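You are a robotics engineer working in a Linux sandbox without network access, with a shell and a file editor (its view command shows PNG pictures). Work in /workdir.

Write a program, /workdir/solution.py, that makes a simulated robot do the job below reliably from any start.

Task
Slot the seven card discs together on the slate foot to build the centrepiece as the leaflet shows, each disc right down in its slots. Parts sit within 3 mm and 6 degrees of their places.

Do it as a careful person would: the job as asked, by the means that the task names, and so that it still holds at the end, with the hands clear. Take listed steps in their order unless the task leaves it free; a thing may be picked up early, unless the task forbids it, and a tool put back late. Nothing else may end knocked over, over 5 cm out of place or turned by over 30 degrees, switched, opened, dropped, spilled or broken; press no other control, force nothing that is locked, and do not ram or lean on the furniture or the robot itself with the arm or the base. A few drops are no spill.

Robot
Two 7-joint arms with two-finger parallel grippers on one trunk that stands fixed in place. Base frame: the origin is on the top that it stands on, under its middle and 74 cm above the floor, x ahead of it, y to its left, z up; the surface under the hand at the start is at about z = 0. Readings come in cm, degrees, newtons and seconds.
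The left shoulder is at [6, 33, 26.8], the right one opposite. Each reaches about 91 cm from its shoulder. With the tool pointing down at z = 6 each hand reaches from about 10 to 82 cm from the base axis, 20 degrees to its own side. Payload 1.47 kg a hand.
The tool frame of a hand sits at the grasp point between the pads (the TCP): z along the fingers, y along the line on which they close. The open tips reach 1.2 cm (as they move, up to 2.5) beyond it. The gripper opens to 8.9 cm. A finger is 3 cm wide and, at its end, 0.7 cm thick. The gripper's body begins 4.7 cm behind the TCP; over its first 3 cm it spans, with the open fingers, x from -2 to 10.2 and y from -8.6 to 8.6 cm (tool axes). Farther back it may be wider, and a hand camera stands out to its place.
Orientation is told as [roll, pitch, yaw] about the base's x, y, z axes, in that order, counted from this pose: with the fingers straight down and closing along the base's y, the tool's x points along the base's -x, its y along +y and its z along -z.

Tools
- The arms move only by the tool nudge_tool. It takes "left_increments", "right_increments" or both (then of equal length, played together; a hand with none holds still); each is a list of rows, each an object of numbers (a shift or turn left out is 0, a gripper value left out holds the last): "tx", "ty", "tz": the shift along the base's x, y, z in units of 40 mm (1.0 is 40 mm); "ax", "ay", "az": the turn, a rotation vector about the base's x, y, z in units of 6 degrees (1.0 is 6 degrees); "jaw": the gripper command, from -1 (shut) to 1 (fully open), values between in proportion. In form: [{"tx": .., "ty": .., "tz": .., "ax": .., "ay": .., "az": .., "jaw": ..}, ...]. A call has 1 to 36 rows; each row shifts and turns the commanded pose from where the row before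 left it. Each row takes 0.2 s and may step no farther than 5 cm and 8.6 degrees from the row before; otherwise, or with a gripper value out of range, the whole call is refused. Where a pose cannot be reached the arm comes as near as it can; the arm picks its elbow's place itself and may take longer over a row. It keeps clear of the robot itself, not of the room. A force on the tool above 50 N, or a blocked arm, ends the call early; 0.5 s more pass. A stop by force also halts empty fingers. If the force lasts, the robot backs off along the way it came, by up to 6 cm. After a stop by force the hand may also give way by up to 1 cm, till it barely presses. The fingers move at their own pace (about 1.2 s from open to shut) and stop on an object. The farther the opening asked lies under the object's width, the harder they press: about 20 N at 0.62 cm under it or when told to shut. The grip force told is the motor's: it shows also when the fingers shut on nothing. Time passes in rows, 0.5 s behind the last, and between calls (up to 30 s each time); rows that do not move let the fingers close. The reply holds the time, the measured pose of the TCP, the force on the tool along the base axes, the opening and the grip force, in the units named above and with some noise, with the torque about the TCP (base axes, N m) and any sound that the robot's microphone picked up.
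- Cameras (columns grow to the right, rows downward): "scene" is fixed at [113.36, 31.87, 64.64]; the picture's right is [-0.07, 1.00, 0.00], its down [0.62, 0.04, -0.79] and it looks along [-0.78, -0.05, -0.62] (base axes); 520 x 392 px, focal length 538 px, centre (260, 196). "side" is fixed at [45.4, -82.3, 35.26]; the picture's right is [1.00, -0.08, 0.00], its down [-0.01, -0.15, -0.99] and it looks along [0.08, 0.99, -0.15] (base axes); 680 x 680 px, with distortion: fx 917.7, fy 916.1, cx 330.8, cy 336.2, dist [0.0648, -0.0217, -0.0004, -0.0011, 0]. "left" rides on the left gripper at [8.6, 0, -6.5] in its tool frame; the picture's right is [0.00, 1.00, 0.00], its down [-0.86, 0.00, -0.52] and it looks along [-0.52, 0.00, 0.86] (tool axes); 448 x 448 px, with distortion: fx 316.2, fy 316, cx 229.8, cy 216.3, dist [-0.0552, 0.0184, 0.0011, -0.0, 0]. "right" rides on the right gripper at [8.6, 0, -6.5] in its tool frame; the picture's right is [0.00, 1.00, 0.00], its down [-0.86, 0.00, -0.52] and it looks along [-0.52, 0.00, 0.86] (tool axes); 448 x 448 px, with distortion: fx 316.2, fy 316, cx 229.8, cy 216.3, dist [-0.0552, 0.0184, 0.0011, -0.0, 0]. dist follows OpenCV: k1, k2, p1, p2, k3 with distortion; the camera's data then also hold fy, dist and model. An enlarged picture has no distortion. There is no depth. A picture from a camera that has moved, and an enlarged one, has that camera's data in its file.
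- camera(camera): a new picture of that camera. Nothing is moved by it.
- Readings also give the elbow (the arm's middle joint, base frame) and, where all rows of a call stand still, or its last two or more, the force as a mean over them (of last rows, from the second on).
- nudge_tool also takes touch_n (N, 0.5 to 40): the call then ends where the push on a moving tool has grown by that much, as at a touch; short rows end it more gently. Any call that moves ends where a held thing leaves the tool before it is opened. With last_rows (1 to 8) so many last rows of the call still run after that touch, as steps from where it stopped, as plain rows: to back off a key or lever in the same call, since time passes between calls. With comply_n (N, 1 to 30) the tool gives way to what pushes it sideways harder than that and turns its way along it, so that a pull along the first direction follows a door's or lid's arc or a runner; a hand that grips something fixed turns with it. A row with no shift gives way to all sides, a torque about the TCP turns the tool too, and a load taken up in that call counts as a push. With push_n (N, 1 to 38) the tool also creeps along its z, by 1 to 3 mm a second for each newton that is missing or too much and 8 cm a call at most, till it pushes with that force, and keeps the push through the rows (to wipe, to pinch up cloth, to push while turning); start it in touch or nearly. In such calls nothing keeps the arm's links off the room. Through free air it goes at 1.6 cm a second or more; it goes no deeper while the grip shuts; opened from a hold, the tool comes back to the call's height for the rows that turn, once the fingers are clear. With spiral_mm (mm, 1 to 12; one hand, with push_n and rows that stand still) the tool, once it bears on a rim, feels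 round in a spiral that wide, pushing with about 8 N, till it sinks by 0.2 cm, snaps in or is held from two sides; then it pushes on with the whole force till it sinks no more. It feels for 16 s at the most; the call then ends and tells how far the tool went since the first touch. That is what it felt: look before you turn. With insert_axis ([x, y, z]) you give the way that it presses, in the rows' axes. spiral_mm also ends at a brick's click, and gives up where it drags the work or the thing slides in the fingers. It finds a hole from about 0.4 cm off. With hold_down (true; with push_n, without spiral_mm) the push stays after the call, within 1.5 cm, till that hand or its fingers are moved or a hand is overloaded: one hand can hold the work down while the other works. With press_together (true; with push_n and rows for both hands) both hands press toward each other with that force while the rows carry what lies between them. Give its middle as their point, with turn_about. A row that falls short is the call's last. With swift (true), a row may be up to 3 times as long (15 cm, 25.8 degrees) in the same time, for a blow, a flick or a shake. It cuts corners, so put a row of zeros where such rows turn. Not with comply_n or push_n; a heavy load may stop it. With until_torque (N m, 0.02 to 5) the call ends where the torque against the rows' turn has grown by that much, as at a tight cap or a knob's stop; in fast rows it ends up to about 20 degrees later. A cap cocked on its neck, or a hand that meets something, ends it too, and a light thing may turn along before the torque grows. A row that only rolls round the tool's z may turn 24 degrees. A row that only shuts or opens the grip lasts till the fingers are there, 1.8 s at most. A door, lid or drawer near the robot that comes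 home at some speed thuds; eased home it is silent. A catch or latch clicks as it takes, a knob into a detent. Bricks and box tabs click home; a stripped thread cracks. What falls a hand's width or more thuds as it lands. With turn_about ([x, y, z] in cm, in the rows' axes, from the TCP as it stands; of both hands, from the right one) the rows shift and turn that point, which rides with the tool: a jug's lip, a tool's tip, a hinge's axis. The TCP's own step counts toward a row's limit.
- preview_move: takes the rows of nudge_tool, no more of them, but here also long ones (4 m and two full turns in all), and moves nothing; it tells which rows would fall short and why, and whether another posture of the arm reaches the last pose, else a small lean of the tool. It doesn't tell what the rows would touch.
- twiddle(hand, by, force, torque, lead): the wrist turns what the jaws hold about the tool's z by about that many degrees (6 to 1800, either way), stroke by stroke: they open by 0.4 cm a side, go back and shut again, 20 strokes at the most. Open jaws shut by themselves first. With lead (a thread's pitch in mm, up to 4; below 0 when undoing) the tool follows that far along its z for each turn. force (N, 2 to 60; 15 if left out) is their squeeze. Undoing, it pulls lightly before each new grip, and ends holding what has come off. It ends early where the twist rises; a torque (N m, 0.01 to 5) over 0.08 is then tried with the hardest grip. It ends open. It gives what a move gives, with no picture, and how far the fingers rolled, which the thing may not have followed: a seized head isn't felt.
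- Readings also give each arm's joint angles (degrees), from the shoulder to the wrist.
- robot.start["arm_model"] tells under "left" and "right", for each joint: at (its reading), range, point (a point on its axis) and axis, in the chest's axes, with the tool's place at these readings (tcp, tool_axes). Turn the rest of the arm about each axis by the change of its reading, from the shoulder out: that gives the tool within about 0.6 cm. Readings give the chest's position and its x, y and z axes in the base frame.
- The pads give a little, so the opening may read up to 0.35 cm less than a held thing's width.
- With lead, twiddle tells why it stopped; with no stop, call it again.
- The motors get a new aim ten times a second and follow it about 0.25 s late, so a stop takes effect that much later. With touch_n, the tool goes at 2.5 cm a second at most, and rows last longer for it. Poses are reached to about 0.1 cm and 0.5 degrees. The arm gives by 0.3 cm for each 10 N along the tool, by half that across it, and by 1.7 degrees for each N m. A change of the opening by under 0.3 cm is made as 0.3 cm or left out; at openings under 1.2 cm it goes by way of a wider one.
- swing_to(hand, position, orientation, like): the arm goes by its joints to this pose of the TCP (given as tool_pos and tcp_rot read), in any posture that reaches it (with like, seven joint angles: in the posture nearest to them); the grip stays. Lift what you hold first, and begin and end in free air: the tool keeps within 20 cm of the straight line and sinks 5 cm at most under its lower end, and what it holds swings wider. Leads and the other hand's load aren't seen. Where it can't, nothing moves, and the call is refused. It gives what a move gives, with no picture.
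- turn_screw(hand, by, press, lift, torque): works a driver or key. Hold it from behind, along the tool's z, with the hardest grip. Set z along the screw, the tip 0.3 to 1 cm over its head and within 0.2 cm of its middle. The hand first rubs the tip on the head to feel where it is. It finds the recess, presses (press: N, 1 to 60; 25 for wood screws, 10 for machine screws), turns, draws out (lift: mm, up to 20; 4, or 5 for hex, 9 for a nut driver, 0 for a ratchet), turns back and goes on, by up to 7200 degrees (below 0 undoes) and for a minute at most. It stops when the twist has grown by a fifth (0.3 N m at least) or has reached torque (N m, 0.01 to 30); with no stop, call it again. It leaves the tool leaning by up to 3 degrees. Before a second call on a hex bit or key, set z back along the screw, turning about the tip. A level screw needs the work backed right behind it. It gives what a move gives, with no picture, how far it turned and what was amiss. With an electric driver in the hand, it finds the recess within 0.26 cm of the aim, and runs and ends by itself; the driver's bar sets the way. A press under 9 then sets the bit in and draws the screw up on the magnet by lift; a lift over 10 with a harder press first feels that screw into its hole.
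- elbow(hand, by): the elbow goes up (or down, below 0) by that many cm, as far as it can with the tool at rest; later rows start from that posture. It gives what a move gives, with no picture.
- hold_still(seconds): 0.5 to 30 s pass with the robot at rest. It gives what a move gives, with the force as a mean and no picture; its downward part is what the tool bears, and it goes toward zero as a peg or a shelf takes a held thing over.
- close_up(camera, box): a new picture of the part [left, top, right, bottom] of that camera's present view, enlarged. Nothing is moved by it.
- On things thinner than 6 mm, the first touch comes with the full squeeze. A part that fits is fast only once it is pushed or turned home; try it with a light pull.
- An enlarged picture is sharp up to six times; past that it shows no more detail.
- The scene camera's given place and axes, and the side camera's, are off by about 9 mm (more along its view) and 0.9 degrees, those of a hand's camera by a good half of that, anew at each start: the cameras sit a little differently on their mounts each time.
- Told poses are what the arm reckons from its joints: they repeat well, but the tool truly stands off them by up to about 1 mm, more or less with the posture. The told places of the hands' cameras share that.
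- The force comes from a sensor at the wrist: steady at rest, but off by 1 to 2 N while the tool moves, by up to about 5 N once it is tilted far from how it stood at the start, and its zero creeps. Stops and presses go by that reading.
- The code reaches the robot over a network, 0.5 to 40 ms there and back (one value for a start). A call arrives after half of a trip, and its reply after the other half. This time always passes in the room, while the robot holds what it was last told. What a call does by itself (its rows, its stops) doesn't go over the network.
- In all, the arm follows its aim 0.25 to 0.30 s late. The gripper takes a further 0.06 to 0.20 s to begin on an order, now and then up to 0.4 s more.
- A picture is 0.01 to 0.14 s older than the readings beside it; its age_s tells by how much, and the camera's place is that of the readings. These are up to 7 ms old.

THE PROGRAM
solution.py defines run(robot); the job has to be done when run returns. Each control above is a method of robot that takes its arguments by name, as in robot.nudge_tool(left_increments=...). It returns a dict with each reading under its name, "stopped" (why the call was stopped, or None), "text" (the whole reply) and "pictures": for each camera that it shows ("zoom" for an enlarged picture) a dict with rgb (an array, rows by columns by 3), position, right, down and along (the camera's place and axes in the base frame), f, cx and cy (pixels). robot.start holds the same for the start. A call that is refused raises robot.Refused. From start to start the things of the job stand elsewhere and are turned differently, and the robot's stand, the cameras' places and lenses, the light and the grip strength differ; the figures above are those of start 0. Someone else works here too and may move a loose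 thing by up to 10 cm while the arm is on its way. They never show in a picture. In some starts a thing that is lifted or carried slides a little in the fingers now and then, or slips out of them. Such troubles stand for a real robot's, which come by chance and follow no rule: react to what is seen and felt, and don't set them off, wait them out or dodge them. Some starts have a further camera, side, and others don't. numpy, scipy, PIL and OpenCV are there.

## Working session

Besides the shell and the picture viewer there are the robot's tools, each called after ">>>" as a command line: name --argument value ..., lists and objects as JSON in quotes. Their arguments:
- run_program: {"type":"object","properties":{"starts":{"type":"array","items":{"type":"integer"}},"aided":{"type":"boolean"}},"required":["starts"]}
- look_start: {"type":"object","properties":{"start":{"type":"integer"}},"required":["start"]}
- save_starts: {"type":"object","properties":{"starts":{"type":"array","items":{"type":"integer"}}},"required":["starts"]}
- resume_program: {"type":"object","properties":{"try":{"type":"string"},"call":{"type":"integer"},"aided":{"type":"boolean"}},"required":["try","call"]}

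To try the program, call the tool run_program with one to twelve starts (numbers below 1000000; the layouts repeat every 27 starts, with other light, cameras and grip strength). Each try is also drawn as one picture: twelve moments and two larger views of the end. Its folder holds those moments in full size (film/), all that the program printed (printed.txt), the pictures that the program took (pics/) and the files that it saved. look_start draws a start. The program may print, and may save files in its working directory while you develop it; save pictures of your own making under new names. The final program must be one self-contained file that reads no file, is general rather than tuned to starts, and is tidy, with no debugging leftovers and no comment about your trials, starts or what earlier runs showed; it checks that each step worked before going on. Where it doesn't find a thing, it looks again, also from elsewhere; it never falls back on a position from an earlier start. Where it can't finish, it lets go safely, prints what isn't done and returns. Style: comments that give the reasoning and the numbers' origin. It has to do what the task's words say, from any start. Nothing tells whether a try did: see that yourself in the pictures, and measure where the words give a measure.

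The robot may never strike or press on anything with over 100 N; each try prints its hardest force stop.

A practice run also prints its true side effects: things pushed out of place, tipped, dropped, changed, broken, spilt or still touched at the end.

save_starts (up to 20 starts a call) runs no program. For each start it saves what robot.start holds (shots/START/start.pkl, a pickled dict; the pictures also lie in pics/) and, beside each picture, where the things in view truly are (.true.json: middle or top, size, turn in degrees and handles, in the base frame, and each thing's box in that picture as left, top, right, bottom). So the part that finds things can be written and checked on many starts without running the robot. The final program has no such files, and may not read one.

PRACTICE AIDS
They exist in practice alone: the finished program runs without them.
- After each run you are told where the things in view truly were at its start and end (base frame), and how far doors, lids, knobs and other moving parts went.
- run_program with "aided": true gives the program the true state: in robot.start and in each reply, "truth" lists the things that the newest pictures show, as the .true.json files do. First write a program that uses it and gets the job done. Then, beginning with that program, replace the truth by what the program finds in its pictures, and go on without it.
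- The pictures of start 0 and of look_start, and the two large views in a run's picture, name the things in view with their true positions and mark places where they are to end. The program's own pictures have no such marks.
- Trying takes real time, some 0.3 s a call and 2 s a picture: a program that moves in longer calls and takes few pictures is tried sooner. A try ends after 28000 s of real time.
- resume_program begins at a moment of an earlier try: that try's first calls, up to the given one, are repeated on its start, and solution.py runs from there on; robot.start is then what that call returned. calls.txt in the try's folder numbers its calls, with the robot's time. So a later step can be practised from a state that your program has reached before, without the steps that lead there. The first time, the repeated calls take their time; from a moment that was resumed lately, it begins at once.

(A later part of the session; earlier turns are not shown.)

```bash
cd /workdir; cat src/i_holds.py; sed -n 1,260p src/j_job.py
```

```text
# ---------------------------------------------------------------- ways to hold a disc

REACH = 2.7             # from the TCP to a held disc's middle: the tips, 2.4 on, then stay above the discs below
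DEPTH = 0.8             # how far the tips go past a disc's plane to take it by its rim, unless they touch first
STANDOFF = 4.5          # this far back the tips are still 1.2 off the rim
HANDOVER = 50           # what passing a disc to the other hand costs, against awkward postures
SPINS = [pose(spin=spin) @ pose(yaw=flip) for spin in range(0, 360, 15) for flip in (0, 180)]
# Shallower holds leave room for things nearby, or for the other hand.
BY_FACES = [(0, pose(z=REACH)), (6, pose(z=REACH + 0.8)), (12, pose(z=REACH + 1.6))]
BY_RIM = [(10 + abs(lean) / 3 + 10 * (DEPTH - depth), pose(z=tip_reach(2 * RADIUS) - depth, spin=lean) @ pose(lean=90))
          for depth, lean in itertools.product((DEPTH, 0.45), range(-45, 46, 15))]
DRAG = 10.0             # enough to get a disc from the middle of a rack's board right off it
OVERLAP = 1.4           # a disc is leant this far over an edge: the fingers, 1.5 each side of its middle, then miss the edge


def with_disc(hold):
    """Spheres that cover a hand and the rim of the disc that it holds."""
    return np.vstack([hand_balls(hold.width), np.insert(carry(hold.place, ring(RADIUS - 0.1, 66)), 3, 0.17, axis=1)])


def tilt(tool):
    """How far the fingers are from pointing straight down."""
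    return math.degrees(math.acos(np.clip(-tool[2, 2], -1, 1)))


def levelled(T):
    """A disc's pose, laid exactly flat if the pictures cannot tell it from that."""
    axis = np.cross(T[:3, 1], (0, 0, np.sign(T[2, 1])))
    if T[2, 1] ** 2 < 0.5 or np.linalg.norm(axis) > math.sin(math.radians(4)):
        return T
    return pose(*T[:3, 3]) @ twist(np.r_[0, 0, 0, np.degrees(axis)]) @ pose(*-T[:3, 3]) @ T


def grips(T, solids):
    """The (penalty, place) of all holds on the disc at T that come from above and close on nothing else."""
    for kind, shut in ((BY_FACES, hand_balls(THICK)), (BY_RIM, hand_balls(2 * RADIUS))):
        for (penalty, place), spin in itertools.product(kind, SPINS):
            tool = T @ inv(place @ spin)
            if tilt(tool) < 62 and room([tool], shut, solids) > 0.05:
                yield penalty + tilt(tool) / 3, place @ spin


def proppings(T, ledges):
    """Ways to lean the disc that lies flat at T on a ledge: (penalty, the tool's poses from the pinch on)."""
    reach = tip_reach(2 * RADIUS)
    for ledge, flip in itertools.product(ledges, (0, 180)):
        slope = math.degrees(math.asin(ledge[2, 3] / (2 * RADIUS - OVERLAP)))
        end = pose(z=0.3) @ ledge @ pose(spin=slope) @ pose(RADIUS - OVERLAP, 0, reach, flip) @ DOWN
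        before = pose(*(OVERLAP + 0.5) * ledge[:3, 0]) @ end
        # The way is just above the table, or else over the discs in the racks.
        for turned, rise in itertools.product((0, -30, 30, -60, 60, -90, 90), (0, RACK_DISC_Z + RADIUS + 1)):
            start = viewpoint((*T[:2, 3], 0), angles(ledge)[0] + flip + turned, reach + 0.3)
            path = [start, pose(z=rise) @ start, pose(z=rise) @ before, before, end] if rise else [start, before, end]
            yield math.dist(start[:3, 3], before[:3, 3]) + abs(turned) / 5 + 5 * rise, path


def draggings(T, solids):
    """Ways to drag the disc at T, unless it stands steeply: (penalty, the tool just over it, the shift)."""
    normal, outline = T[:3, 1] * np.sign(T[2, 1]), np.insert(ring(RADIUS - 0.2, 36), 3, 0.0, axis=1)
    for bearing in range(0, 360, 15) if normal[2] > 0.6 else ():
        ahead = pose(yaw=bearing)[:3, 0]
        squeeze = -room([pose(*length * ahead[:2], 0.3) @ T for length in np.arange(0.5, DRAG, 0.5)], outline, solids)
        freedom = distance(np.array([[*(T[:3, 3] + 0.7 * DRAG * ahead)[:2], 1]]), solids)[0]
        # The fingers start behind the disc's middle, as they slip over it by about a third of the way.
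        spot = T[:3, 3] - 2 * unit(ahead - (ahead @ normal) * normal) + THICK / 2 * normal
        for turned in range(0, 360, 45) if squeeze < 0.1 else ():
            yield 10 * max(6 - freedom, 0), viewpoint(spot, bearing + turned, tip_reach(0) + 1), DRAG * ahead


class Routes:
    """What it takes to get a disc from a hold into a free seat, directly or by way of the other hand."""

    def __init__(self, body, tower):
        self.body, self.tower = body, tower
        self.planners = {hand: body.planner(hand, alone=True) for hand in HANDS}
        self.seatings, self.offerings, self.costs = {}, {}, {}

    def seating(self, hold):
        """The best (cost, stroke, seat, turn of the disc into itself) that needs no other hand."""
        found = [(np.inf, None, None, None)]
        for seat, same in itertools.product(self.tower.free_seats(), symmetries(hold.disc.colour)):
            work = self.tower.T @ seat @ inv(hold.place @ same)
            # Leaning by more, the fingers would come down on the discs below.
            if tilt(work) < 36 and not hold.by_rim:
                planner = self.planners[hold.hand]
                stroke = planner.stroke(work, GAP, planner.solids)
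                found.append((stroke.cost + tilt(work) / 3, stroke, seat, same))
        return min(found, key=lambda entry: entry[0])

    def direct(self, hand, disc, spin):
        """The cost of seating from a hold by the faces, reckoned once for each 15 degrees of spin."""
        key = hand, round(spin / 15) * 15 % 360
        if key not in self.seatings:
            self.seatings[key] = self.seating(Hold(hand, disc, pose(z=REACH, spin=key[1])))[0]
        return self.seatings[key]

    def offers(self, hold):
        """The (penalty, hold) with which the other hand can take the disc over, the two hands keeping apart."""
        middle, normal = hold.place[:3, 3], hold.place[:3, 1] * (1 if hold.place[1:3, 1].sum() > 0 else -1)
        key = *np.rint(middle * 5), *np.rint(normal * 20)
        if key not in self.offerings:
            plane = pose(*middle)
            plane[:3, :3] = Rotation.align_vectors([normal], [(0, 1, 0)])[0].as_matrix()
            giver, taker = hand_balls(hold.opening), hand_balls(GAP)
            # The robot wants 2 between its palms; the fingers need only miss each other.
            margins = np.where(np.add.outer(giver[:, 3], taker[:, 3]) > 2.5, 2.0, 0.2) + np.add.outer(giver[:, 3], taker[:, 3])
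            self.offerings[key] = []
            for spin in SPINS:
                for penalty, place in BY_FACES:
                    tool = plane @ inv(place @ spin)
                    if np.all(cdist(giver[:, :3], carry(tool, taker[:, :3])) > margins):
                        self.offerings[key].append((penalty, inv(tool)))
                        break
        return [(penalty, Hold(other(hold.hand), hold.disc, to_taker @ hold.place)) for penalty, to_taker in self.offerings[key]]

    def cost(self, hold, handovers=2):
        key = hold.hand, handovers, *np.rint(hold.place[:3, 1:] * (10, 10, 2)).ravel()
        if key not in self.costs:
            cost = np.inf if hold.by_rim else self.direct(hold.hand, hold.disc, hold.spin())
            self.costs[key] = min(cost, self.indirect(hold, handovers)) if handovers and cost > HANDOVER else cost
        return self.costs[key]

    def indirect(self, hold, handovers=2):
        """The cost of the best route that begins with a handover."""
        return HANDOVER + min((more + self.cost(then, handovers - 1) for more, then in self.offers(hold)), default=np.inf)

    def passes_on(self, hold):
        return self.cost(hold) < self.cost(hold, 0)

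    def meeting(self, load):
        """Where a disc can best change hands: the taker's hold, and each arm's postures there and drawn back."""
        offers = [(penalty + self.cost(hold, 1), hold) for penalty, hold in self.offers(load)]
        least = min((value for value, _ in offers), default=np.inf)
        if least == np.inf:
            raise NoWay("neither hand can seat the disc")
        offers = [offer for offer in offers if offer[0] < least + 20]
        hands, arms = (load.hand, other(load.hand)), self.body.arms
        # Between the things and the columns there is surely table to fall on.
        anchors = [thing.T[:2, 3] for thing in self.body.known() if isinstance(thing, (Tower, Rack))]
        anchors += [arm.shoulder[:2] for arm in arms.values()]
        across = unit(arms[hands[1]].shoulder - arms[hands[0]].shoulder)
        rough = []
        for R in Rotation.from_quat(RANDOM.normal(size=(5000, 4))).as_matrix():
            value, hold = offers[RANDOM.integers(len(offers))]
            T = pose(*RANDOM.dirichlet(np.full(len(anchors), 0.7)) @ anchors, RANDOM.uniform(16, 36))
            T[:3, :3] = R
            tools = [T @ inv(each.place) for each in (load, hold)]
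            if max(map(tilt, tools)) < 95 and (tools[0] - tools[1])[:3, 2] @ across > 0.5 and abs(T[1, 3]) < 20:
                value += T[2, 3] / 4
                for hand, tool in zip(hands, tools):
                    value += arms[hand].strain(arms[hand].postures(tool)).min(initial=np.inf) if value < np.inf else 0
                cramped = min(room([tool], np.array([*PALM_BALLS, LOAD_BALL]), self.planners[load.hand].solids) for tool in tools) < 3
                rough.append((value + 1000 * cramped, hold, tools))
        found = [(np.inf, None, None)]
        for value, hold, tools in sorted(rough, key=lambda entry: entry[0])[:60]:
            postures = []
            for hand, tool in zip(hands, tools):
                cost, there = self.planners[hand].posture(tool)
                more, back = self.planners[hand].posture(tool @ pose(z=-12), there) if cost < np.inf else (np.inf, None)
                value, postures = value + cost + more, postures + [(there, back)]
            if value < np.inf:
                a, b = (arms[hand] for hand in hands)
                gaps = cdist(a.centres(postures[0][0])[0], b.centres(postures[1][0])[0]) - np.add.outer(a.radii, b.radii)
                gap = gaps[np.minimum.outer(a.link, b.link) < 7].min()
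                found.append((value + max(6 - gap, 0) ** 2 if gap > 2.5 else np.inf, hold, postures))
        value, hold, postures = min(found, key=lambda entry: entry[0])
        print("   meeting", round(value, 1), len(offers), round(least, 1), len(rough), sum(f[0] < np.inf for f in found))  #D
        if value == np.inf:
            raise NoWay("the hands find no place to pass the disc on")
        return hold, postures


# ---------------------------------------------------------------- the job

HOVER = 3.0                     # a disc waits this far above its seat; its rim meets those below at 2.1 to 2.4
STANDS = 1.6                    # from here down it is half a centimetre into the slots below, and stands by itself
HOME = 0.5                      # and from here it is past the necks of its own slots, at 0.74, the last that can hold it up
MOUTHS = (0, 0, -2.7)           # midway between the mouths of a disc's lower slots
# Views for measuring a hand's camera: turn, height, shift aside.  Turning about the tool's axis
# shows where the camera is; shifting shows how it is turned.
ROUND = ((-80, 12, 0), (-40, 22, 8), (0, 11, 0), (40, 22, -8), (80, 12, 0))
LOOKOUT = 38.0                  # TCP height for overviews: above the leaflet with room to spare
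STALLS = 4                      # after so many failures with one hold, the disc is set down and taken anew
SETBACKS = 30                   # so many steps may fail before the job is given up


class Job:
    def __init__(self, robot):
        self.tower, self.racks, self.leaflet = Tower(), [Rack(4), Rack(3)], Leaflet()
        self.body = Body(robot, [self.tower, self.leaflet, *self.racks])
        self.lost = list(self.body.things)      # things to look for before any other move
        self.glances = []           # whole pictures taken since anything was last missed
        self.looks = {}             # for each disc in a rack, how badly it fits each kind of card
        self.trying = None          # (hand, pose) of the stroke that the present step has chosen
        self.stalls = 0             # steps that have failed with the present disc in the fingers
        self.unchecked = None       # the disc that was last put on the tower, until it is seen to be seated

    # Finding the foot, the racks and the leaflet

    def free_places(self, thing, last):
        """Where a thing may stand: near where it last did, or else anywhere in the arms' reach."""
        step = 10 if thing is self.leaflet else 15
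        if last is not None:
            # Things get moved by up to 10 cm; the rest is for the cameras' errors.
            places = places_in(last[:2, 3] - 18, last[:2, 3] + 18, 1.5, angles(last)[0] + np.arange(-60, 61, step))
        elif thing is self.leaflet:
            places = places_in((-40, -80), (90, 80), 2.0, np.arange(0, 360, step))
        else:
            places = places_in((-30, -80), (86, 80), 1.5, np.arange(0, 180, step))
        return places[distance(np.insert(places[:, :2], 2, 1, axis=1), self.sure_solids()) > 2.5]

    def sure_solids(self):
        return [solid for thing in self.body.known() if thing not in self.lost for solid in thing.solids()]

    def free_hands(self):
        """The hands whose cameras no disc covers."""
        load = self.body.load
        return [hand for hand in HANDS if not (load and load.by_rim and load.hand == hand)]

    def overlook(self, thing, T, earlier):
        """Take a hand's camera to where it sees a place well, a rack's discs by their faces, but not as earlier views did."""
        choices = []
        for hand, more, back in itertools.product(self.free_hands(), range(0, 360, 30), (4, 12, 22)):
            penalty, height = abs(back - 12) / 2, LOOKOUT
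            if thing is self.leaflet:
                penalty, height, back = abs(wrap(more - 90)) / 10, LOOKOUT + 7, back + 10
            elif thing in self.racks:
                penalty += (0, 2, 12, 30)[abs(int(wrap(more - 90, 180))) // 30]
            tool = viewpoint((*T[:2, 3], 0), angles(T)[0] + more, height, back)
            eye = carry(tool, self.body.mounts[hand][:3, 3])
            penalty += sum(max(20 - math.dist(eye, view.camera[:3, 3]), 0) for view in earlier)
            choices.append((penalty + self.reluctance(hand), hand, tool))
        return self.body.visit(choices)

    def reluctance(self, hand):
        """A hand whose camera has been measured sees more truly than the other."""
        return 12 * (hand not in self.body.camera_errors)

    def confirm(self, thing, hand, T):
        """Whether the thing's edges are there, in an enlarged picture; if so it is placed by them."""
        view = self.body.look(hand, corners([(where, np.add(half, 2.5)) for where, half in thing.solids(T)]), still=True)
        # The colours tell little of how the round foot is turned.
        fits = []
        for more in sorted(range(-160, 181, 20), key=abs) if thing is self.tower else (0,):
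            fits.append(locate(thing, T @ pose(yaw=more), [view], (2, 2, 1, 12)))
            if fits[-1][1].support() > 0.8:
                break
        found, fit = max(fits, key=lambda entry: entry[1].support())
        print("   parts", [round(fit.support(part=i), 2) for i in range(len(thing.parts))])  #D
        # Each disc has to be there, or the long rack could pass for the short one.
        whole = thing is self.tower or all(fit.support(part=i) > 0.45 for i in range(1, len(thing.parts)))
        # Two small fins could fit other edges by chance; the many edges of a row or a pile of discs cannot.
        if not whole or fit.support() < (0.7 if thing is self.tower and not thing.discs() else 0.5):
            return False
        if distance(np.array([where[:3, 3] for where, _ in thing.solids(found)]), self.sure_solids()).min() < 1:
            return False
        thing.T = found
        for disc in thing.discs() if thing in self.racks else ():
            self.note_card(view, thing, disc)
        thing.T = pose(z=-found[2, 3]) @ found
        return True

    def find(self, thing):
        """Look where the pictures so far suggest; a look in vain counts against that place next time."""
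        body, refuted, earlier = self.body, [], []
        for attempt in range(10):
            places = self.free_places(thing, thing.T if attempt < 3 else None)
            middle = np.mean([known.T[:2, 3] for known in body.known()] or [(30, 0)], 0)
            (score, T), (second, _) = likeliest(thing, self.glances, places, 2, middle, refuted)
            print("find", thing.name, attempt, round(score, 2), round(second, 2), T[:2, 3], round(angles(T)[0]))  #D
            if thing is self.leaflet and score > 0.4 and second < 0.7 * score:
                thing.T = T
                return True
            try:
                hand = self.overlook(thing, T, earlier)
            except NoWay:
                refuted.append(T)
                continue
            earlier.append(body.look(hand))
            self.glances.append(Glance(earlier[-1]))
            if thing is not self.leaflet:
                near = places[np.hypot(*(places[:, :2] - T[:2, 3]).T) < 20]
                (score, seen), = likeliest(thing, self.glances[-1:], near, refuted=refuted)
                print("   seen", round(score, 2), seen[:2, 3], round(angles(seen)[0]))  #D
                if score > 0.15 and self.confirm(thing, hand, seen):
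                    return True
                refuted += [T, seen] if math.dist(T[:2, 3], seen[:2, 3]) > 2 else [T]
        return False

    def survey(self):
        """Find the things that stand on the table, with the hands above all of them."""
        body = self.body
        standing = [thing for thing in self.lost if not isinstance(thing, Stray)]
        for hand in HANDS:
            # Straight up first: a hand may be beside the leaflet.
            if body.tool(hand)[2, 3] < LOOKOUT - 1:
                body.lift(hand, LOOKOUT - body.tool(hand)[2, 3], touch_n=15)
            if body.opening(hand) > RIM_GAP:
                body.jaws(hand, GAP)
        body.floor, self.glances = LEAFLET_TOP, [Glance(body.look(camera, still=True)) for camera in ("scene", *self.free_hands())]
        for thing in standing:
            if not self.find(thing):
                if thing is not self.leaflet:
                    raise Trouble(f"the {thing.name} was not found")
                print("The leaflet was not seen anywhere near the work.")
            self.lost.remove(thing)
        body.floor = 0.0
        self.sort_cards()

    # Telling the discs apart

    def note_card(self, view, rack, disc):
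        """Add what a picture shows of a disc's colour and slots."""
        seen = misfits(view, rack.T @ disc.place, rack.plates(disc))
        self.looks[disc] = self.looks.get(disc, []) + [seen] * bool(seen)

    def sort_cards(self):
        """Share out, as they fit best, the colours that the leaflet lists and that are still in the racks."""
        racked, wanted = [disc for rack in self.racks for disc in rack.discs()], list(LEVELS)
        taken = [disc for thing in self.body.things if thing not in self.racks for disc in thing.discs()]
        for disc in taken + ([self.body.load.disc] if self.body.load else []):
            wanted.remove(disc.colour)
        costs = [[sum(seen[colour] for seen in self.looks[disc]) for colour in wanted] for disc in racked]
        for i, k in zip(*linear_sum_assignment(np.reshape(costs, (len(racked), len(wanted))))):
            racked[i].colour, racked[i].plate = wanted[k], DISC[wanted[k]]

    # Finding a disc that has got loose

    def regard(self, T, hands, margin, earlier=(), without=None, near=None):
        """An enlarged picture of the face of the disc at T, from another side than the earlier ones."""
        body, choices = self.body, []
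        others = [(plate, inv(where)) for plate, where in body.plates(without) if math.dist(where[:2, 3], T[:2, 3]) < 30]
        outline, normal = carry(T, ring(RADIUS - 0.3, 12)), T[:3, 1]
        bearing = math.degrees(math.atan2(normal[1], normal[0]))
        # Over a disc that the other hand is at, there is only room farther off and aslant.
        stances = list(itertools.product([5], (16, 28, 40), (0, 25, 45)) if body.exits else
                       itertools.product((0, 5, 10), (0, 7, 14), [0]))
        for hand in hands:
            arm = body.spheres(other(hand))[:-1 if body.exits else 0]
            for more, (back, up, slant) in itertools.product(range(0, 360, 30), stances):
                tool = viewpoint(T[:3, 3], bearing + more, max(14, 18 - T[2, 3]) + up, back, slant=slant)
                eye = carry(tool, body.mounts[hand][:3, 3])
                hiders = others + [(plate, inv(where)) for plate, where in fingers(tool, body.opening(hand))]
                hidden = np.any([plate.hides(carry(to, eye), carry(to, outline)) for plate, to in hiders], 0)
                hidden |= np.any(np.linalg.norm(np.linspace(outline, eye, 20)[..., None, :] - arm[:, :3], axis=3) < arm[:, 3], (0, 2))
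                ray = unit(eye - T[:3, 3])
                alike = sum(max(ray @ unit(view.camera[:3, 3] - T[:3, 3]) - 0.8, 0) for view in earlier)
                penalty = up / 2 + 30 * hidden.mean() + 80 * max((0.7 if body.exits else 0.5) - abs(ray @ normal), 0) + 120 * alike
                choices.append((penalty + 2 * self.reluctance(hand), hand, tool))
        hand = body.visit(choices, near)
        return hand, body.look(hand, corners([(pose(*T[:3, 3]), np.abs(around(T, margin) - T[:3, 3]).max(0))]))

    def seek(self, stray):
        """Look for a loose disc where it was lost, then farther and farther round that place."""
        body, (disc,) = self.body, stray.parts
        stray.T, traces, refuted = None, [], []
        things, solids = body.known(), body.solids()
        spots = [(0, 0)] * 2 + [xy for radius in (18, 38) for xy in ring(radius, radius // 4)[:, ::2]]
        for spot in spots:
            if np.any(spot) and outside(stray.near[:2] + spot, ConvexHull(body.table)) > 5:
                continue
            try:
                hand = self.overlook(stray, pose(*stray.near[:2] + spot), [trace.view for trace in traces])
            except NoWay:
                continue
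            traces.append(Trace(body.look(hand), disc.colour, things, body.table))
            score, T = likeliest_disc(traces, solids, refuted)
            print("seek", spot, round(score, 2), T[:3, 3], T[:3, 1])  #D
            debug_trace(traces[-1], T)  #D
            hands, views, tried = HANDS, [], []
            # Two closer pictures from different sides fix its pose; more are taken if its edges do not fit yet.
            while score > 0.06 and len(tried) < 4:
                tried.append(T)
                try:
                    hand, view = self.regard(T, hands, 3.0, views)
                except NoWay:
                    break
                hands, traces = [hand], traces + [Trace(view, disc.colour, things, body.table)]
                score, T = likeliest_disc(traces[-len(tried) - 1:], solids, refuted)
                views = [view for view in views + [view] if view.inside(view.project(around(T, 0))).mean() > 0.6][-3:]
                print("   closer", round(score, 2), T[:3, 3], T[:3, 1])  #D
                debug_trace(traces[-1], T)  #D
                if len(views) > 1:
                    found, fit = loose_fit(disc.plate, T, views, body.plates())
                    debug("stray", fit, found, found[:3, 1])  #D
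                    if fit.support() > 0.62 and fit.least_support() > 0.45:
                        stray.T = found
                        return self.account_for(stray)
            refuted += tried
        raise Trouble(f"the {stray.name} was not found")

    def account_for(self, stray):
        """A disc that has come to rest in a seat where it belongs is left there."""
        (disc,), tower = stray.parts, self.tower
        self.lost.remove(stray)
        for seat in tower.free_seats() if disc.colour == LEVELS[len(tower.discs())] else ():
            if seated(disc, inv(tower.T @ seat) @ stray.T):
                self.body.things.remove(stray)
                disc.place, self.unchecked = seat, disc
                return tower.parts.append(disc)

    # Measuring a hand's camera

    def calibrate(self, hand):
        """Measure how a hand's camera really sits, from views of the tower or, if that is out of reach, of a rack."""
        body = self.body
        if hand in body.camera_errors:
            return
        planner, views = body.planner(hand, alone=True), []

        def stance(thing, yaw, height, aside, back=0):
            return viewpoint((*thing.T[:2, 3], thing.top()), yaw, height, back, aside)

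        def effort(thing, ahead):
            costs = [planner.posture(stance(thing, ahead + more, height, aside))[0] for more, height, aside in ROUND]
            return np.minimum(costs, 100).sum() + (0 if thing is self.tower else 150 - 10 * len(thing.discs()))

        rounds = [(effort(self.tower, ahead), self.tower, ahead) for ahead in range(0, 360, 20)]
        if min(entry[0] for entry in rounds) > 110:
            rounds += [(effort(rack, ahead), rack, ahead) for rack in self.racks for ahead in range(0, 360, 20)]
        _, thing, ahead = min(rounds, key=lambda entry: entry[0])
        for more, height, aside in ROUND:
            body.visit([(abs(turned) / 4 + abs(up) + abs(shift) + 2 * back, hand,
                         stance(thing, ahead + more + turned, height + up, aside + shift, back))
                        for turned, up, shift, back in itertools.product((0, -25, 25), (0, 8, -6), (0, -6, 6), (0, 8, 16))])
            view = body.look(hand, corners([(where, np.add(half, 2)) for where, half in thing.outline()]))
            # The camera may sit 1.5 off along its view, and half as much across it.
            T, fit = locate(thing, thing.T, [view], (2, 2, 1.8, 5))
            if fit.support() < thing.least_support:
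                raise Missing(thing)
```

```bash
cd /workdir; sed -n 261,700p src/j_job.py; cat dev/tail.py dev/mk.sh
```

```text
            fit = Fit([view], lambda x: thing.laid_out(T @ twist(x)), (0.3, 0.3, 0.5, 2, 2, 2)).refine()
            views.append((view.camera, T @ twist(fit.x)))
        level, middle = pose(*thing.T[:2, 3], 0, angles(thing.T)[0]), pose(z=thing.top() - 2)

        def misses(x):
            """x: the thing's pose as this arm reckons it, and the camera's error."""
            found = [inv(level @ middle @ twist(x[:6])) @ camera @ twist(x[6:]) @ inv(camera) @ seen @ middle
                     for camera, seen in views]
            # A degree counts as a mm.  Upright views cannot tell the camera's height from the table's, which is 0.
            return np.r_[np.ravel([[*D[:3, 3], *(rotvec(D) / 10)] for D in found]), x[2], x[3:5] / 50, x[6:] / 100]

        solution = least_squares(misses, np.zeros(12))
        print("calibration", hand, solution.x, np.abs(solution.fun).max().round(3))  #D
        if np.abs(solution.fun).max() > 0.15:
            raise Missing(thing)
        body.camera_errors[hand] = twist(solution.x[6:])
        thing.T = level @ pose(*solution.x[:2], 0, solution.x[5])

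    # Picking a disc up

    def choose(self, discs, routes):
        """The handiest of the (thing, disc), and the hold to take it in: (thing, hold, stroke), or None."""
        body, options = self.body, []
        for thing, disc in discs:
            T = levelled(thing.T @ disc.place)
            for (penalty, place), hand in itertools.product(list(grips(T, body.solids(disc))), HANDS):
                hold = Hold(hand, disc, place)
                options.append((penalty + self.reluctance(hand) + routes.cost(hold), thing, hold, T))
        best, choice = np.inf, None
        for cost, thing, hold, T in sorted(options, key=lambda option: option[0]):
            if cost >= best:
                break
            stroke = routes.planners[hold.hand].stroke(T @ inv(hold.place), hold.opening, body.solids(hold.disc), STANDOFF)
            if cost + stroke.cost < best:
                best, choice = cost + stroke.cost, (thing, hold, stroke)
        if choice: print("choose", round(best, 1), choice[0].name, choice[1].hand, "rim" * choice[1].by_rim, "tilt", round(tilt(choice[2].work)), "route", round(routes.cost(choice[1]), 1))  #D
        return choice

    def measure(self, thing, disc, views, spread):
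        """Fit a disc that is about to be taken to the pictures, and note where it is; tells whether it is there."""
        T, fit = free_fit(disc.plate, thing.T @ disc.place, views, spread, self.body.plates(disc), search=len(views) == 1)
        debug("measure", fit, T, fit.x)  #D
        if fit.least_support() > 0.55:
            disc.place = inv(thing.T) @ levelled(T)
        return fit.least_support() > 0.55

    def take(self, thing, hold, stroke, then=()):
        """Close the fingers on a disc; tells whether it has, as a close look may show it to be of another colour."""
        body, hand, disc, colour = self.body, hold.hand, hold.disc, hold.disc.colour
        self.trying = hand, stroke.work
        self.calibrate(hand)
        # Seen by its face, a disc shows where it is in its plane and how it is spun.
        views = [self.regard(thing.T @ disc.place, [hand], 2.0, without=disc, near=stroke.at_far)[1]]
        trouble = Astray(disc, (thing.T @ disc.place)[:3, 3], "is not where it was")
        if thing in self.racks:
            found, fit = locate(thing, thing.T, views, (1.5, 1.5, 0.2, 4))
            if fit.support() > thing.least_support:
                thing.T = found
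            else:
                trouble = Missing(thing)
        if not self.measure(thing, disc, views, (0.4, 0.4, 0.3, 3, 4, 3)):
            raise trouble
        if thing in self.racks:
            self.note_card(views[0], thing, disc)
            self.sort_cards()
            if disc.colour != colour:
                return False
        T, middle = thing.T @ disc.place, hold.place[:3, 3]
        stroke = body.planner(hand, alone=True).stroke(T @ inv(hold.place), hold.opening, body.solids(disc), STANDOFF)
        body.jaws(hand, hold.opening)
        body.begin(hand, stroke, then)
        # From just before it, it shows where the fingers have to go, and that it is still there.
        body.reach(hand, stroke.near, middle)
        views.append(body.look(hand, around(T, 1.0)))
        if not self.measure(thing, disc, views, (0.15, 0.15, 0.1, 1, 2, 1)):
            raise Trouble(f"the {colour} disc has moved")
        T = thing.T @ disc.place
        body.reach(hand, T @ inv(hold.place), middle)
        if hold.by_rim:
            body.move(hand, body.tool(hand) @ pose(z=DEPTH - tip_reach(hold.width) + middle[2]), step=0.2, touch_n=3)
        body.pinch(hold)
        thing.parts.remove(disc)
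        if isinstance(thing, Stray):
            body.things.remove(thing)
        body.load = Hold(hand, disc, inv(body.tool(hand)) @ T).squared()
        return True

    def fetch(self):
        """Pick up a disc of the colour that is next; a loose one goes first, as it may be in the others' way."""
        body, colour = self.body, LEVELS[len(self.tower.discs())]
        discs = [(thing, disc) for thing in body.known() if thing is not self.tower for disc in thing.discs() if disc.colour == colour]
        discs = [entry for entry in discs if isinstance(entry[0], Stray)][:1] or discs
        routes = Routes(body, self.tower)
        choice = self.choose(discs, routes)
        if not choice:
            if isinstance(discs[0][0], Stray) and (self.prop_up(*discs[0]) or self.drag(*discs[0])):
                return
            raise NoWay(f"no {colour} disc can be taken hold of")
        thing, hold, stroke = choice
        # The other hand's camera too is measured before the disc is in the air, if that hand may do the seating.
        taker = other(hold.hand)
        if routes.passes_on(hold) and min(routes.direct(taker, hold.disc, spin) for spin in range(150, 211, 15)) < np.inf:
            self.calibrate(taker)
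        seating = routes.seating(hold)[1]
        if self.take(thing, hold, stroke, [seating.at_far, seating.at_work] if seating else []):
            self.lift_off()

    def lift_off(self):
        """Raise the disc that has just been taken; one that lies partly under something is first drawn out."""
        body, load = self.body, self.body.load
        tool, solids, spheres = body.tool(load.hand), body.solids(), with_disc(load)

        def merit(shift):
            path = [pose(*shift[:2], rise) @ tool for rise in np.arange(0.6, 16, 0.4)] + [pose(*shift[:2] / 2, 0.4) @ tool]
            return min(room(path, spheres, solids), 0) - np.linalg.norm(shift) / 100

        shifts = [np.zeros(2)] + [length * xy for length in (1.5, 3) for xy in ring(1, 12)[:, ::2] if load.by_rim]
        shift = pose(*max(shifts, key=merit))
        body.move(load.hand, pose(z=0.4 if shift[:2, 3].any() else 2) @ shift @ tool, touch_n=15)
        body.withdraw()

    def prop_up(self, stray, disc):
        """Lean a disc that lies flat on the table on the edge of a rack or of the foot; tells whether there was a way.

        On the table the very ends of the fingers only just get hold of its rim, so it is kept low;
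        once it leans they can reach well past the rim.
        """
        body = self.body
        T, solids = stray.T @ disc.place, body.solids(disc)
        if T[2, 3] > 0.5:
            return False
        spheres = with_disc(Hold(None, disc, pose(z=tip_reach(2 * RADIUS) - THICK / 2, lean=90)))
        planners, best, choice = {hand: body.planner(hand, alone=True) for hand in HANDS}, np.inf, None
        ledges = [ledge for thing in body.known() for ledge in thing.ledges()]
        for penalty, path in sorted(proppings(T, ledges), key=lambda option: option[0]):
            if penalty >= best:
                break
            # The poses at the two ends rule most ways out, and are quickly checked.
            if room(path[::len(path) - 1], spheres, solids) < -0.15 or room(glide(*path)[2:], spheres, solids) < 0.1:
                continue
            for hand, planner in planners.items():
                stroke = planner.stroke(path[0], RIM_GAP, solids, STANDOFF)
                more, there = planner.posture(path[-1], stroke.at_work, at_work=True) if stroke.cost < np.inf else (np.inf, None)
                if penalty + stroke.cost + more + self.reluctance(hand) < best:
                    best, choice = penalty + stroke.cost + more + self.reluctance(hand), (hand, stroke, path, there)
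        if choice is None:
            return False
        hand, stroke, path, there = choice
        print("prop", round(best, 1), hand, path[0][:3, 3], path[-1][:3, 3], len(path))  #D
        self.take(stray, Hold(hand, disc, inv(path[0]) @ levelled(T)), stroke, [there])
        body.lift(hand, 0.3)
        for tool in path[1:]:
            body.move(hand, tool)
        T = pose(z=-0.3) @ body.tool(hand) @ body.let_go().place
        body.things.append(Stray(disc, T[:3, 3], T))
        return True

    def drag(self, stray, disc):
        """Draw a disc that no hold gets at towards free table, with shut fingertips on its face; tells whether there was a way."""
        body = self.body
        T, solids, shut = levelled(stray.T @ disc.place), body.solids(disc), hand_balls(0)
        planners, best, choice = {hand: body.planner(hand, alone=True) for hand in HANDS}, np.inf, None
        for penalty, start, way in sorted(draggings(T, solids), key=lambda option: option[0]):
            if penalty >= best:
                break
            # The fingers follow the disc down as it comes off whatever it lies on.
            end = pose(*way[:2], tip_reach(0) + 0.5 - start[2, 3]) @ start
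            if room(glide(start, pose(*way) @ start, end), shut, solids) < 0.15:
                continue
            for hand, planner in planners.items():
                stroke = planner.stroke(start, 0, solids)
                more, there = planner.posture(end, stroke.at_work, at_work=True) if stroke.cost < np.inf else (np.inf, None)
                if penalty + stroke.cost + more < best:
                    best, choice = penalty + stroke.cost + more, (hand, stroke, way, there)
        if choice is None:
            return False
        hand, stroke, way, there = choice
        print("drag", round(best, 1), hand, stroke.work[:3, 3], way)  #D
        self.trying = hand, stroke.work
        body.jaws(hand, 0)
        body.begin(hand, stroke, [there])
        body.move(hand, stroke.work, touch_n=3)
        if body.lift(hand, -2, step=0.2, touch_n=3):
            body.move(hand, pose(*way) @ body.tool(hand), step=0.3, push_n=4)
        body.withdraw()
        body.jaws(hand, GAP)
        raise Astray(disc, T[:3, 3] + 0.7 * way, "was drawn out")

    # Bringing it to its seat

    def deliver(self):
        """Seat the disc that is being carried, or pass it to the other hand if that gets it there more surely."""
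        body, routes = self.body, Routes(self.body, self.tower)
        if body.load.by_rim:
            self.look_at_load()
        cost, stroke, seat, same = routes.seating(body.load)
        if cost < HANDOVER or cost < routes.indirect(body.load):
            body.load.place = body.load.place @ same
            self.trying = body.load.hand, stroke.work
            self.calibrate(body.load.hand)
            self.insert(seat, stroke)
        else:
            self.hand_over(*routes.meeting(body.load))

    def look_at_load(self, also=np.zeros((0, 3))):
        """Measure how the disc sits in the fingers; returns the picture, which takes in some other points too."""
        body, load = self.body, self.body.load
        tool = body.tool(load.hand)
        # Of a disc held by its faces the camera sees the rim on its own side.
        strip = carry(tool, load.place[:3, 3] + [(1.6, 0, -3.2), (RADIUS, 0, 1.5)])
        view = body.look(load.hand, np.vstack([around(tool @ load.place, 0.7) if load.by_rim else strip, also]))
        if load.hand in body.camera_errors:
            body.load = in_fingers(view, load, body.tool(load.hand))
        return view

    def views_across(self, cameras, near=None):
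        """Pictures of the face of a disc that is held by its faces: by these fixed cameras, then by the other hand's."""
        body, load = self.body, self.body.load
        T = body.tool(load.hand) @ load.place
        for camera in cameras:
            if abs(unit(carry(inv(T), body.lenses[camera].camera[:3, 3]))[1]) > 0.35:
                yield body.look(camera, around(pose(z=-2) @ T, 5.5))
        with contextlib.suppress(NoWay):
            yield self.regard(T, [other(load.hand)], 5.0, near=near)[1]

    def look_across(self, with_spin):
        """Measure, over the tower, where the disc has slid to in the fingers."""
        body, tower = self.body, self.tower
        for view in self.views_across([camera for camera in body.lenses if camera not in HANDS]):
            # With the tower in the same picture, the camera's errors drop out.
            tool = body.tool(body.load.hand)
            hiders = fingers(tool, THICK) + [(body.load.disc.plate, tool @ body.load.place)]
            found, fit = locate(tower, tower.T, [view], (2.5, 2.5, 2.5, 2), hiders)
            view.camera = tower.T @ inv(found) @ view.camera
            if fit.support() > 0.7:
                seen, spun = in_plane(view, body.load, tool, body.plates())
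                body.load = seen or body.load
                if spun or (seen and not with_spin):
                    return

    def hand_over(self, hold, postures):
        body, giver, taker = self.body, self.body.load.hand, hold.hand
        (there, back), (_, ready) = postures
        body.jaws(taker, GAP + 0.6)
        body.go(giver, there, [back])
        body.exits[giver] = body.tool(giver)
        # It is the same place on the disc that is taken, however the disc has slid meanwhile.
        if not body.load.by_rim and taker in body.camera_errors:
            for view in self.views_across((), ready):
                body.load = in_plane(view, body.load, body.tool(giver), [])[0] or body.load
        body.swing(taker, ready)
        body.exits[taker] = body.tool(taker)
        if body.load.by_rim:
            self.look_at_load()
        T = body.tool(giver) @ body.load.place
        if apart(T @ inv(hold.place), body.tool(taker)) > 25:
            raise Trouble(f"the {hold.disc.colour} disc has turned in the fingers")
        body.move(taker, T @ inv(hold.place) @ pose(z=-STANDOFF - 1), touch_n=8)
        body.reach(taker, T @ inv(hold.place), hold.place[:3, 3])
        body.pinch(hold)
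        body.exits = {giver: body.tool(giver) @ pose(z=-12)}
        opening, body.load = body.load.opening + 1, Hold(taker, hold.disc, inv(body.tool(taker)) @ T).squared()
        body.jaws(giver, opening)
        body.withdraw()
        body.jaws(giver, GAP)

    def aim(self, seat, spread):
        """Where the seat truly is, from a picture that shows the tower beside the held disc."""
        body, tower = self.body, self.tower
        bearers, hand = tower.bearers(seat), body.load.hand
        tops = np.vstack([around(tower.T @ part.place, 0.3) for part in bearers])
        view = self.look_at_load(tops[tops[:, 2] > tops[:, 2].mean() - 1])
        held = [(body.load.disc.plate, body.tool(hand) @ body.load.place)]
        found, fit = locate(tower, tower.T, [view], (spread, spread, 0.05, 3 * spread), held)
        if fit.support() < tower.least_support:
            raise Missing(tower)
        tower.T, mouths = found, []
        # The discs below have some play in their own slots, so each is measured where it takes this one.
        for part in bearers:
            along = carry(inv(part.place), seat[:3, 3])[0]
            bearer, _ = free_fit(part.plate, tower.T @ part.place, [view], (0.08, 0.08, 0.03, 1.5, 0.5, 0.5), tower.plates(part) + held)
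            mouths.append(carry(inv(tower.T @ seat) @ bearer, (along, 0, rim(along) - FLARE_DEPTH)))
        print("   mouths", np.ravel(mouths), "held", body.load.place[:3, 3], round(body.load.spin(), 1))  #D
        return tower.T @ seat @ pose(*np.mean(mouths, 0)[:2])

    def height(self, berth):
        """How far the disc that is being carried is above its berth."""
        load = self.body.load
        return carry(inv(berth) @ self.body.tool(load.hand) @ load.place, MOUTHS)[2] - MOUTHS[2]

    def lower(self, berth, touch):
        """Line the disc up over a berth and go down until it touches."""
        body, hand = self.body, self.body.load.hand
        goal = berth @ inv(body.load.place)
        body.settle(hand, pose(z=body.tool(hand)[2, 3] - goal[2, 3]) @ goal, carry(body.load.place, MOUTHS))
        touched = body.move(hand, pose(z=-0.35) @ goal, touch_n=touch)
        print("   lowered", bool(touched), (body.tool(hand) - goal)[:3, 3], body.readings[hand + "_ft_force"])  #D
        if not touched and self.height(berth) > HOME:
            raise NoWay(f"the {hand} arm falls short of the seat")

    def insert(self, seat, stroke):
        body, hand = self.body, self.body.load.hand
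        body.begin(hand, stroke)
        berth = self.aim(seat, 1.5)
        for _ in range(3):
            if body.move(hand, pose(z=HOVER) @ berth @ inv(body.load.place), touch_n=4):
                body.lift(hand, 1.0)        # it has slid down in the fingers
            berth = self.aim(seat, 0.25)
            self.lower(berth, 4)
            # If the hand stops short, the disc has slid down in the fingers or else sits beside its slots.
            if self.height(berth) > HOME:
                self.look_across(with_spin=False)
                print("   across", round(self.height(berth), 2))  #D
            # Once it is in the slots below it can only be off along its own face, by a flare's width or two.
            for aside in (0, 0.15, -0.15, 0.3, -0.3):
                if HOME < self.height(berth) < STANDS:
                    body.lift(hand, STANDS - 0.1 - self.height(berth))
                    self.lower(berth @ pose(aside), 6)
                    print("   pushed", aside, round(self.height(berth), 2))  #D
            if self.height(berth) < STANDS:
                break
            body.lift(hand, HOVER + 1 - self.height(berth))
            self.look_across(with_spin=True)
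        else:
            body.withdraw()
            self.set_down()
        self.unchecked, self.stalls = body.let_go().disc, 0
        self.unchecked.place = seat
        self.tower.parts.append(self.unchecked)

    def set_down(self):
        """Put the disc that is being carried on a free spot of the table, between the tower and the robot."""
        body, load = self.body, self.body.load
        planner, solids = body.planner(load.hand, alone=True), body.solids()
        lowest = max(carry(load.place, ring(RADIUS, 36))[:, 2].max(), tip_reach(load.width))
        anchors = [thing.T[:2, 3] for thing in (self.tower, *self.racks)] + [arm.shoulder[:2] for arm in body.arms.values()]
        spots = np.insert(RANDOM.dirichlet(np.ones(len(anchors)), 300) @ anchors, 2, 0, axis=1)
        merits = np.minimum(distance(spots, solids), 12) - np.linalg.norm(spots - self.tower.T[:3, 3], axis=1) / 10
        strokes = [planner.stroke(viewpoint(spot, yaw, lowest + 0.5), load.opening, solids)
                   for spot in spots[np.argsort(-merits)[:60:6]] for yaw in range(0, 360, 60)]
        stroke = min(strokes, key=lambda stroke: stroke.cost)
        body.begin(load.hand, stroke)
        body.move(load.hand, pose(z=-1.5) @ stroke.work, touch_n=3)
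        body.let_go()
        body.withdraw()
        raise Astray(load.disc, stroke.work[:3, 3], "was set down")

    def inspect(self, discs, views=()):
        """Those of the tower's discs that a new picture does not show in their seats, and that picture."""
        body, tower = self.body, self.tower
        _, view = self.regard(tower.T @ discs[-1].place, HANDS, 2.0, views, discs[-1])
        found, fit = locate(tower, tower.T, [view], (0.6, 0.6, 0.05, 2))
        if fit.support() < 0.45:
            raise Missing(tower)
        tower.T, amiss = found, []
        for disc in discs:
            seat = tower.T @ disc.place
            T, fit = free_fit(disc.plate, seat, [view], (0.15, 0.05, 0.5, 1, 2, 1), tower.plates(disc), search=True)
            print("CHECK", disc.colour, (inv(seat) @ T)[:3, 3], rotvec(inv(seat) @ T), round(fit.support(), 2))  #D
            if fit.support() < 0.65 or not seated(disc, inv(seat) @ T):
                amiss.append(disc)
        return amiss, view

    def check(self):
        """See that the last disc is right down in its slots; a second picture has to bear out a doubt."""
        amiss, view = self.inspect([self.unchecked])
        amiss = amiss and self.inspect(amiss, [view])[0]
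        disc, self.unchecked = self.unchecked, None
        if amiss:
            raise Astray(disc, (self.tower.T @ disc.place)[:3, 3], "is not right down in its slots")

    # The whole job

    def step(self):
        """Do the next thing; returns False when nothing is left to do."""
        self.trying = None
        self.body.withdraw()
        if any(not isinstance(thing, Stray) for thing in self.lost):
            self.survey()
        elif self.body.load and self.stalls >= STALLS:
            self.stalls = 0
            self.set_down()
        elif self.body.load:
            self.deliver()
        elif self.lost:
            self.seek(self.lost[0])
        elif self.unchecked:
            self.check()
        elif self.tower.free_seats():
            print("=====", LEVELS[len(self.tower.discs())], self.body.readings["time"])  #D
            self.fetch()
        else:
            return False
        return True

    def take_in(self, trouble):
        """Bring what is known of the things into line with a step that failed."""
        body = self.body
        # Only the leaflet stands tall enough to be in a swing's way, if it has been moved.
        thing = self.leaflet if isinstance(trouble, Bump) else trouble.thing if isinstance(trouble, Missing) else None
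        if thing and thing not in self.lost:
            self.lost.append(thing)
        self.stalls = self.stalls + 1 if body.load else 0
        if self.trying and not isinstance(trouble, (Bump, Missing, Astray)):
            body.failed.append(self.trying)
        if isinstance(trouble, Astray):
            for thing in body.things:
                thing.parts = [part for part in thing.parts if part is not trouble.disc]
            body.things = [thing for thing in body.things if thing.parts] + [Stray(trouble.disc, trouble.near)]
            self.lost.append(body.things[-1])

    def build(self):
        for _ in range(SETBACKS):
            try:
                while self.step():
                    pass
                print("DONE", self.body.readings["time"])  #D
                return
            except Trouble as trouble:
                print("Setback:", trouble)
                self.take_in(trouble)
        self.give_up()

    def give_up(self):
        """Put down whatever is in the fingers, and say what is left to do."""
        with contextlib.suppress(Trouble):
            self.body.withdraw()
            if self.body.load:
                self.set_down()
        left = LEVELS[len(self.tower.discs()) - bool(self.unchecked):]
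        print("Not done: these discs are not in their slots:", ", ".join(left))


def run(robot):
    Job(robot).build()


# ---- development only
import pickle, traceback, os, time
np.set_printoptions(precision=2, suppress=True, linewidth=170, legacy='1.25')
SHOTS = []
VERBOSE = os.environ.get('DRAW') or os.environ.get('V')
_print = print
LOG = []
def print(*a):
    line = ' '.join(str(x) for x in a); LOG.append(line)
    if VERBOSE or line.startswith(('Setback', 'DONE', 'Not', 'Trace', 'calls', 'DEV')): _print(line[:2500 if line.startswith('Trace') else 200])
def draw(view,parts,others=(),scale=1.5):
    im=cv2.resize(view.rgb[:,:,::-1],None,fx=scale,fy=scale,interpolation=cv2.INTER_CUBIC)
    for i,(plate,T) in enumerate(parts):
        pts,n=view.edges(plate,T,[*parts[:i],*parts[i+1:],*others])
        px=view.project(carry(T,pts)); o,w=view.nearest_edge(px,n,2)
        for p,oo,ww in zip(px,o,w):
            cv2.circle(im,tuple(np.rint(((p+0.5)*scale-0.5)*8).astype(int)),7,(0,255,0) if ww>0.1 and abs(oo)<1.3 else (0,0,255),-1,cv2.LINE_AA,3)
    return im
def debug(tag, fit, T, more=""):
    n=len(SHOTS); SHOTS.append(tag)
    print(f"[{n}]", tag, T[:3, 3], np.round(angles(T), 1), "support", [round(float(fit.support(view=k)), 2) for k in range(len(fit.views))], len(fit.weights), more)
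    if os.environ.get('DRAW'):
        im=np.hstack([cv2.resize(draw(v, fit.parts(fit.x), fit.others),(672,672)) for v in fit.views])
        cv2.putText(im,f"{n} {tag}",(5,22),0,0.8,(0,255,255),2)
        cv2.imwrite(f"/workdir/view/dbg_{n:03d}.jpg", im)
def debug_trace(trace, T):
    n=len(SHOTS); SHOTS.append('trace'); print(f"[{n}] trace")
    if os.environ.get('DRAW'):
        g=cv2.cvtColor(((trace.gain+1)*127).astype(np.uint8),cv2.COLOR_GRAY2BGR)
        for p in trace.view.project(carry(T, ring(RADIUS, 60))): cv2.circle(g,tuple(np.clip(np.rint(p),-99,999).astype(int)),1,(0,0,255),-1)
        im=cv2.resize(np.hstack([trace.view.rgb[:,:,::-1],g]),(1344,672)); cv2.putText(im,f"{n} trace",(5,22),0,0.8,(0,255,255),2)
        cv2.imwrite(f"/workdir/view/dbg_{n:03d}.jpg", im)
class Recorder:
    def __init__(s, robot):
        s.robot, s.start, s.Refused, s.log = robot, robot.start, robot.Refused, []
    def __getattr__(s, name):
        def call(**k):
            try:
                r = getattr(s.robot, name)(**k)
            except s.Refused as e:
                s.log.append((name, k, str(e))); print("   REFUSED", name, e); raise
            q = dict(r); q['pictures'] = {c: {a: b for a, b in p.items() if a != 'rgb'} for c, p in r.get('pictures', {}).items()}
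            s.log.append((name, k, q))
            if r.get('stopped') and not k.get('touch_n'): print("   STOPPED", len(s.log), name, r['stopped'])
            if name == 'swing_to':
                d = np.array(r[k['hand'] + '_joint angles']) - k['like']
                if np.abs(d).max() > 12: print("   swing off", len(s.log), np.round(k['like']), d.round())
            return r
        return call
_run = run
def run(robot):
    rec = Recorder(robot); t0 = time.process_time()
    _take_in = Job.take_in
    def take_in(self, trouble):
        print("DEV at call", len(rec.log), self.body.readings['time']); _take_in(self, trouble)
    Job.take_in = take_in
    if DROPS: install_drops(rec)
    try:
        _run(rec)
    except Exception:
        print(traceback.format_exc())
    finally:
        st = dict(robot.start); st['pictures'] = {c: {a: b for a, b in p.items() if a != 'rgb'} for c, p in st['pictures'].items()}
        pickle.dump((st, rec.log), open('log.pkl', 'wb'))
        print("calls", len(rec.log), "cpu", round(time.process_time() - t0))
        open('full.txt', 'w').write('\n'.join(LOG) + '\n')
DROPS = False
def install_drops(rec):
    rng = np.random.default_rng(int(abs(hash(rec.start['pictures']['scene']['rgb'].sum())) % 2**31))
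    state = {'mode': None, 'done': []}
    def drop(body, hand):
        _print("DEV drop", state['mode'], body.load.disc.colour, (body.tool(hand) @ body.load.place)[:3, 3], "call", len(rec.log)); LOG.append("DEV drop " + state['mode'])
        state['mode'] = None
        rec.nudge_tool(**{hand + "_increments": [{"jaw": 2 * 0.9 / 8.9 - 1}]})
        body.call("nudge_tool", **{hand + "_increments": [{"jaw": -1.0}]})
    _lift_off, _swing, _lower = Job.lift_off, Body.swing, Job.lower
    def lift_off(self):
        load = self.body.load
        if load.disc not in state['done'] and not load.by_rim:
            state['done'].append(load.disc); state['mode'] = rng.choice(DROPS)
        if state['mode'] == 'rack':
            self.body.move(load.hand, pose(*rng.normal(0, 0.15, 2), rng.uniform(2.5, 8)) @ self.body.tool(load.hand)); drop(self.body, load.hand)
        _lift_off(self)
    def swing(self, hand, goal):
        if state['mode'] == 'swing' and self.load and self.load.hand == hand:
            q = self.planner(hand).way(self.joints(hand), goal)[0]
            q = self.joints(hand) + (q - self.joints(hand)) * rng.uniform(0.2, 0.85)
            _swing(self, hand, q); drop(self, hand)
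        _swing(self, hand, goal)
    def lower(self, berth, touch):
        if state['mode'] == 'tower':
            self.body.move(self.body.load.hand, pose(*rng.normal(0, 0.3, 2), rng.uniform(0, 4)) @ self.body.tool(self.body.load.hand)); drop(self.body, self.body.load.hand)
        return _lower(self, berth, touch)
    Job.lift_off, Body.swing, Job.lower = lift_off, swing, lower
cd /workdir; cat src/*.py dev/tail.py > solution.py
[ -n "$1" ] && echo "DROPS = '$1'.split(','); SETBACKS = 60" >> solution.py
python3 -c "import solution"
```

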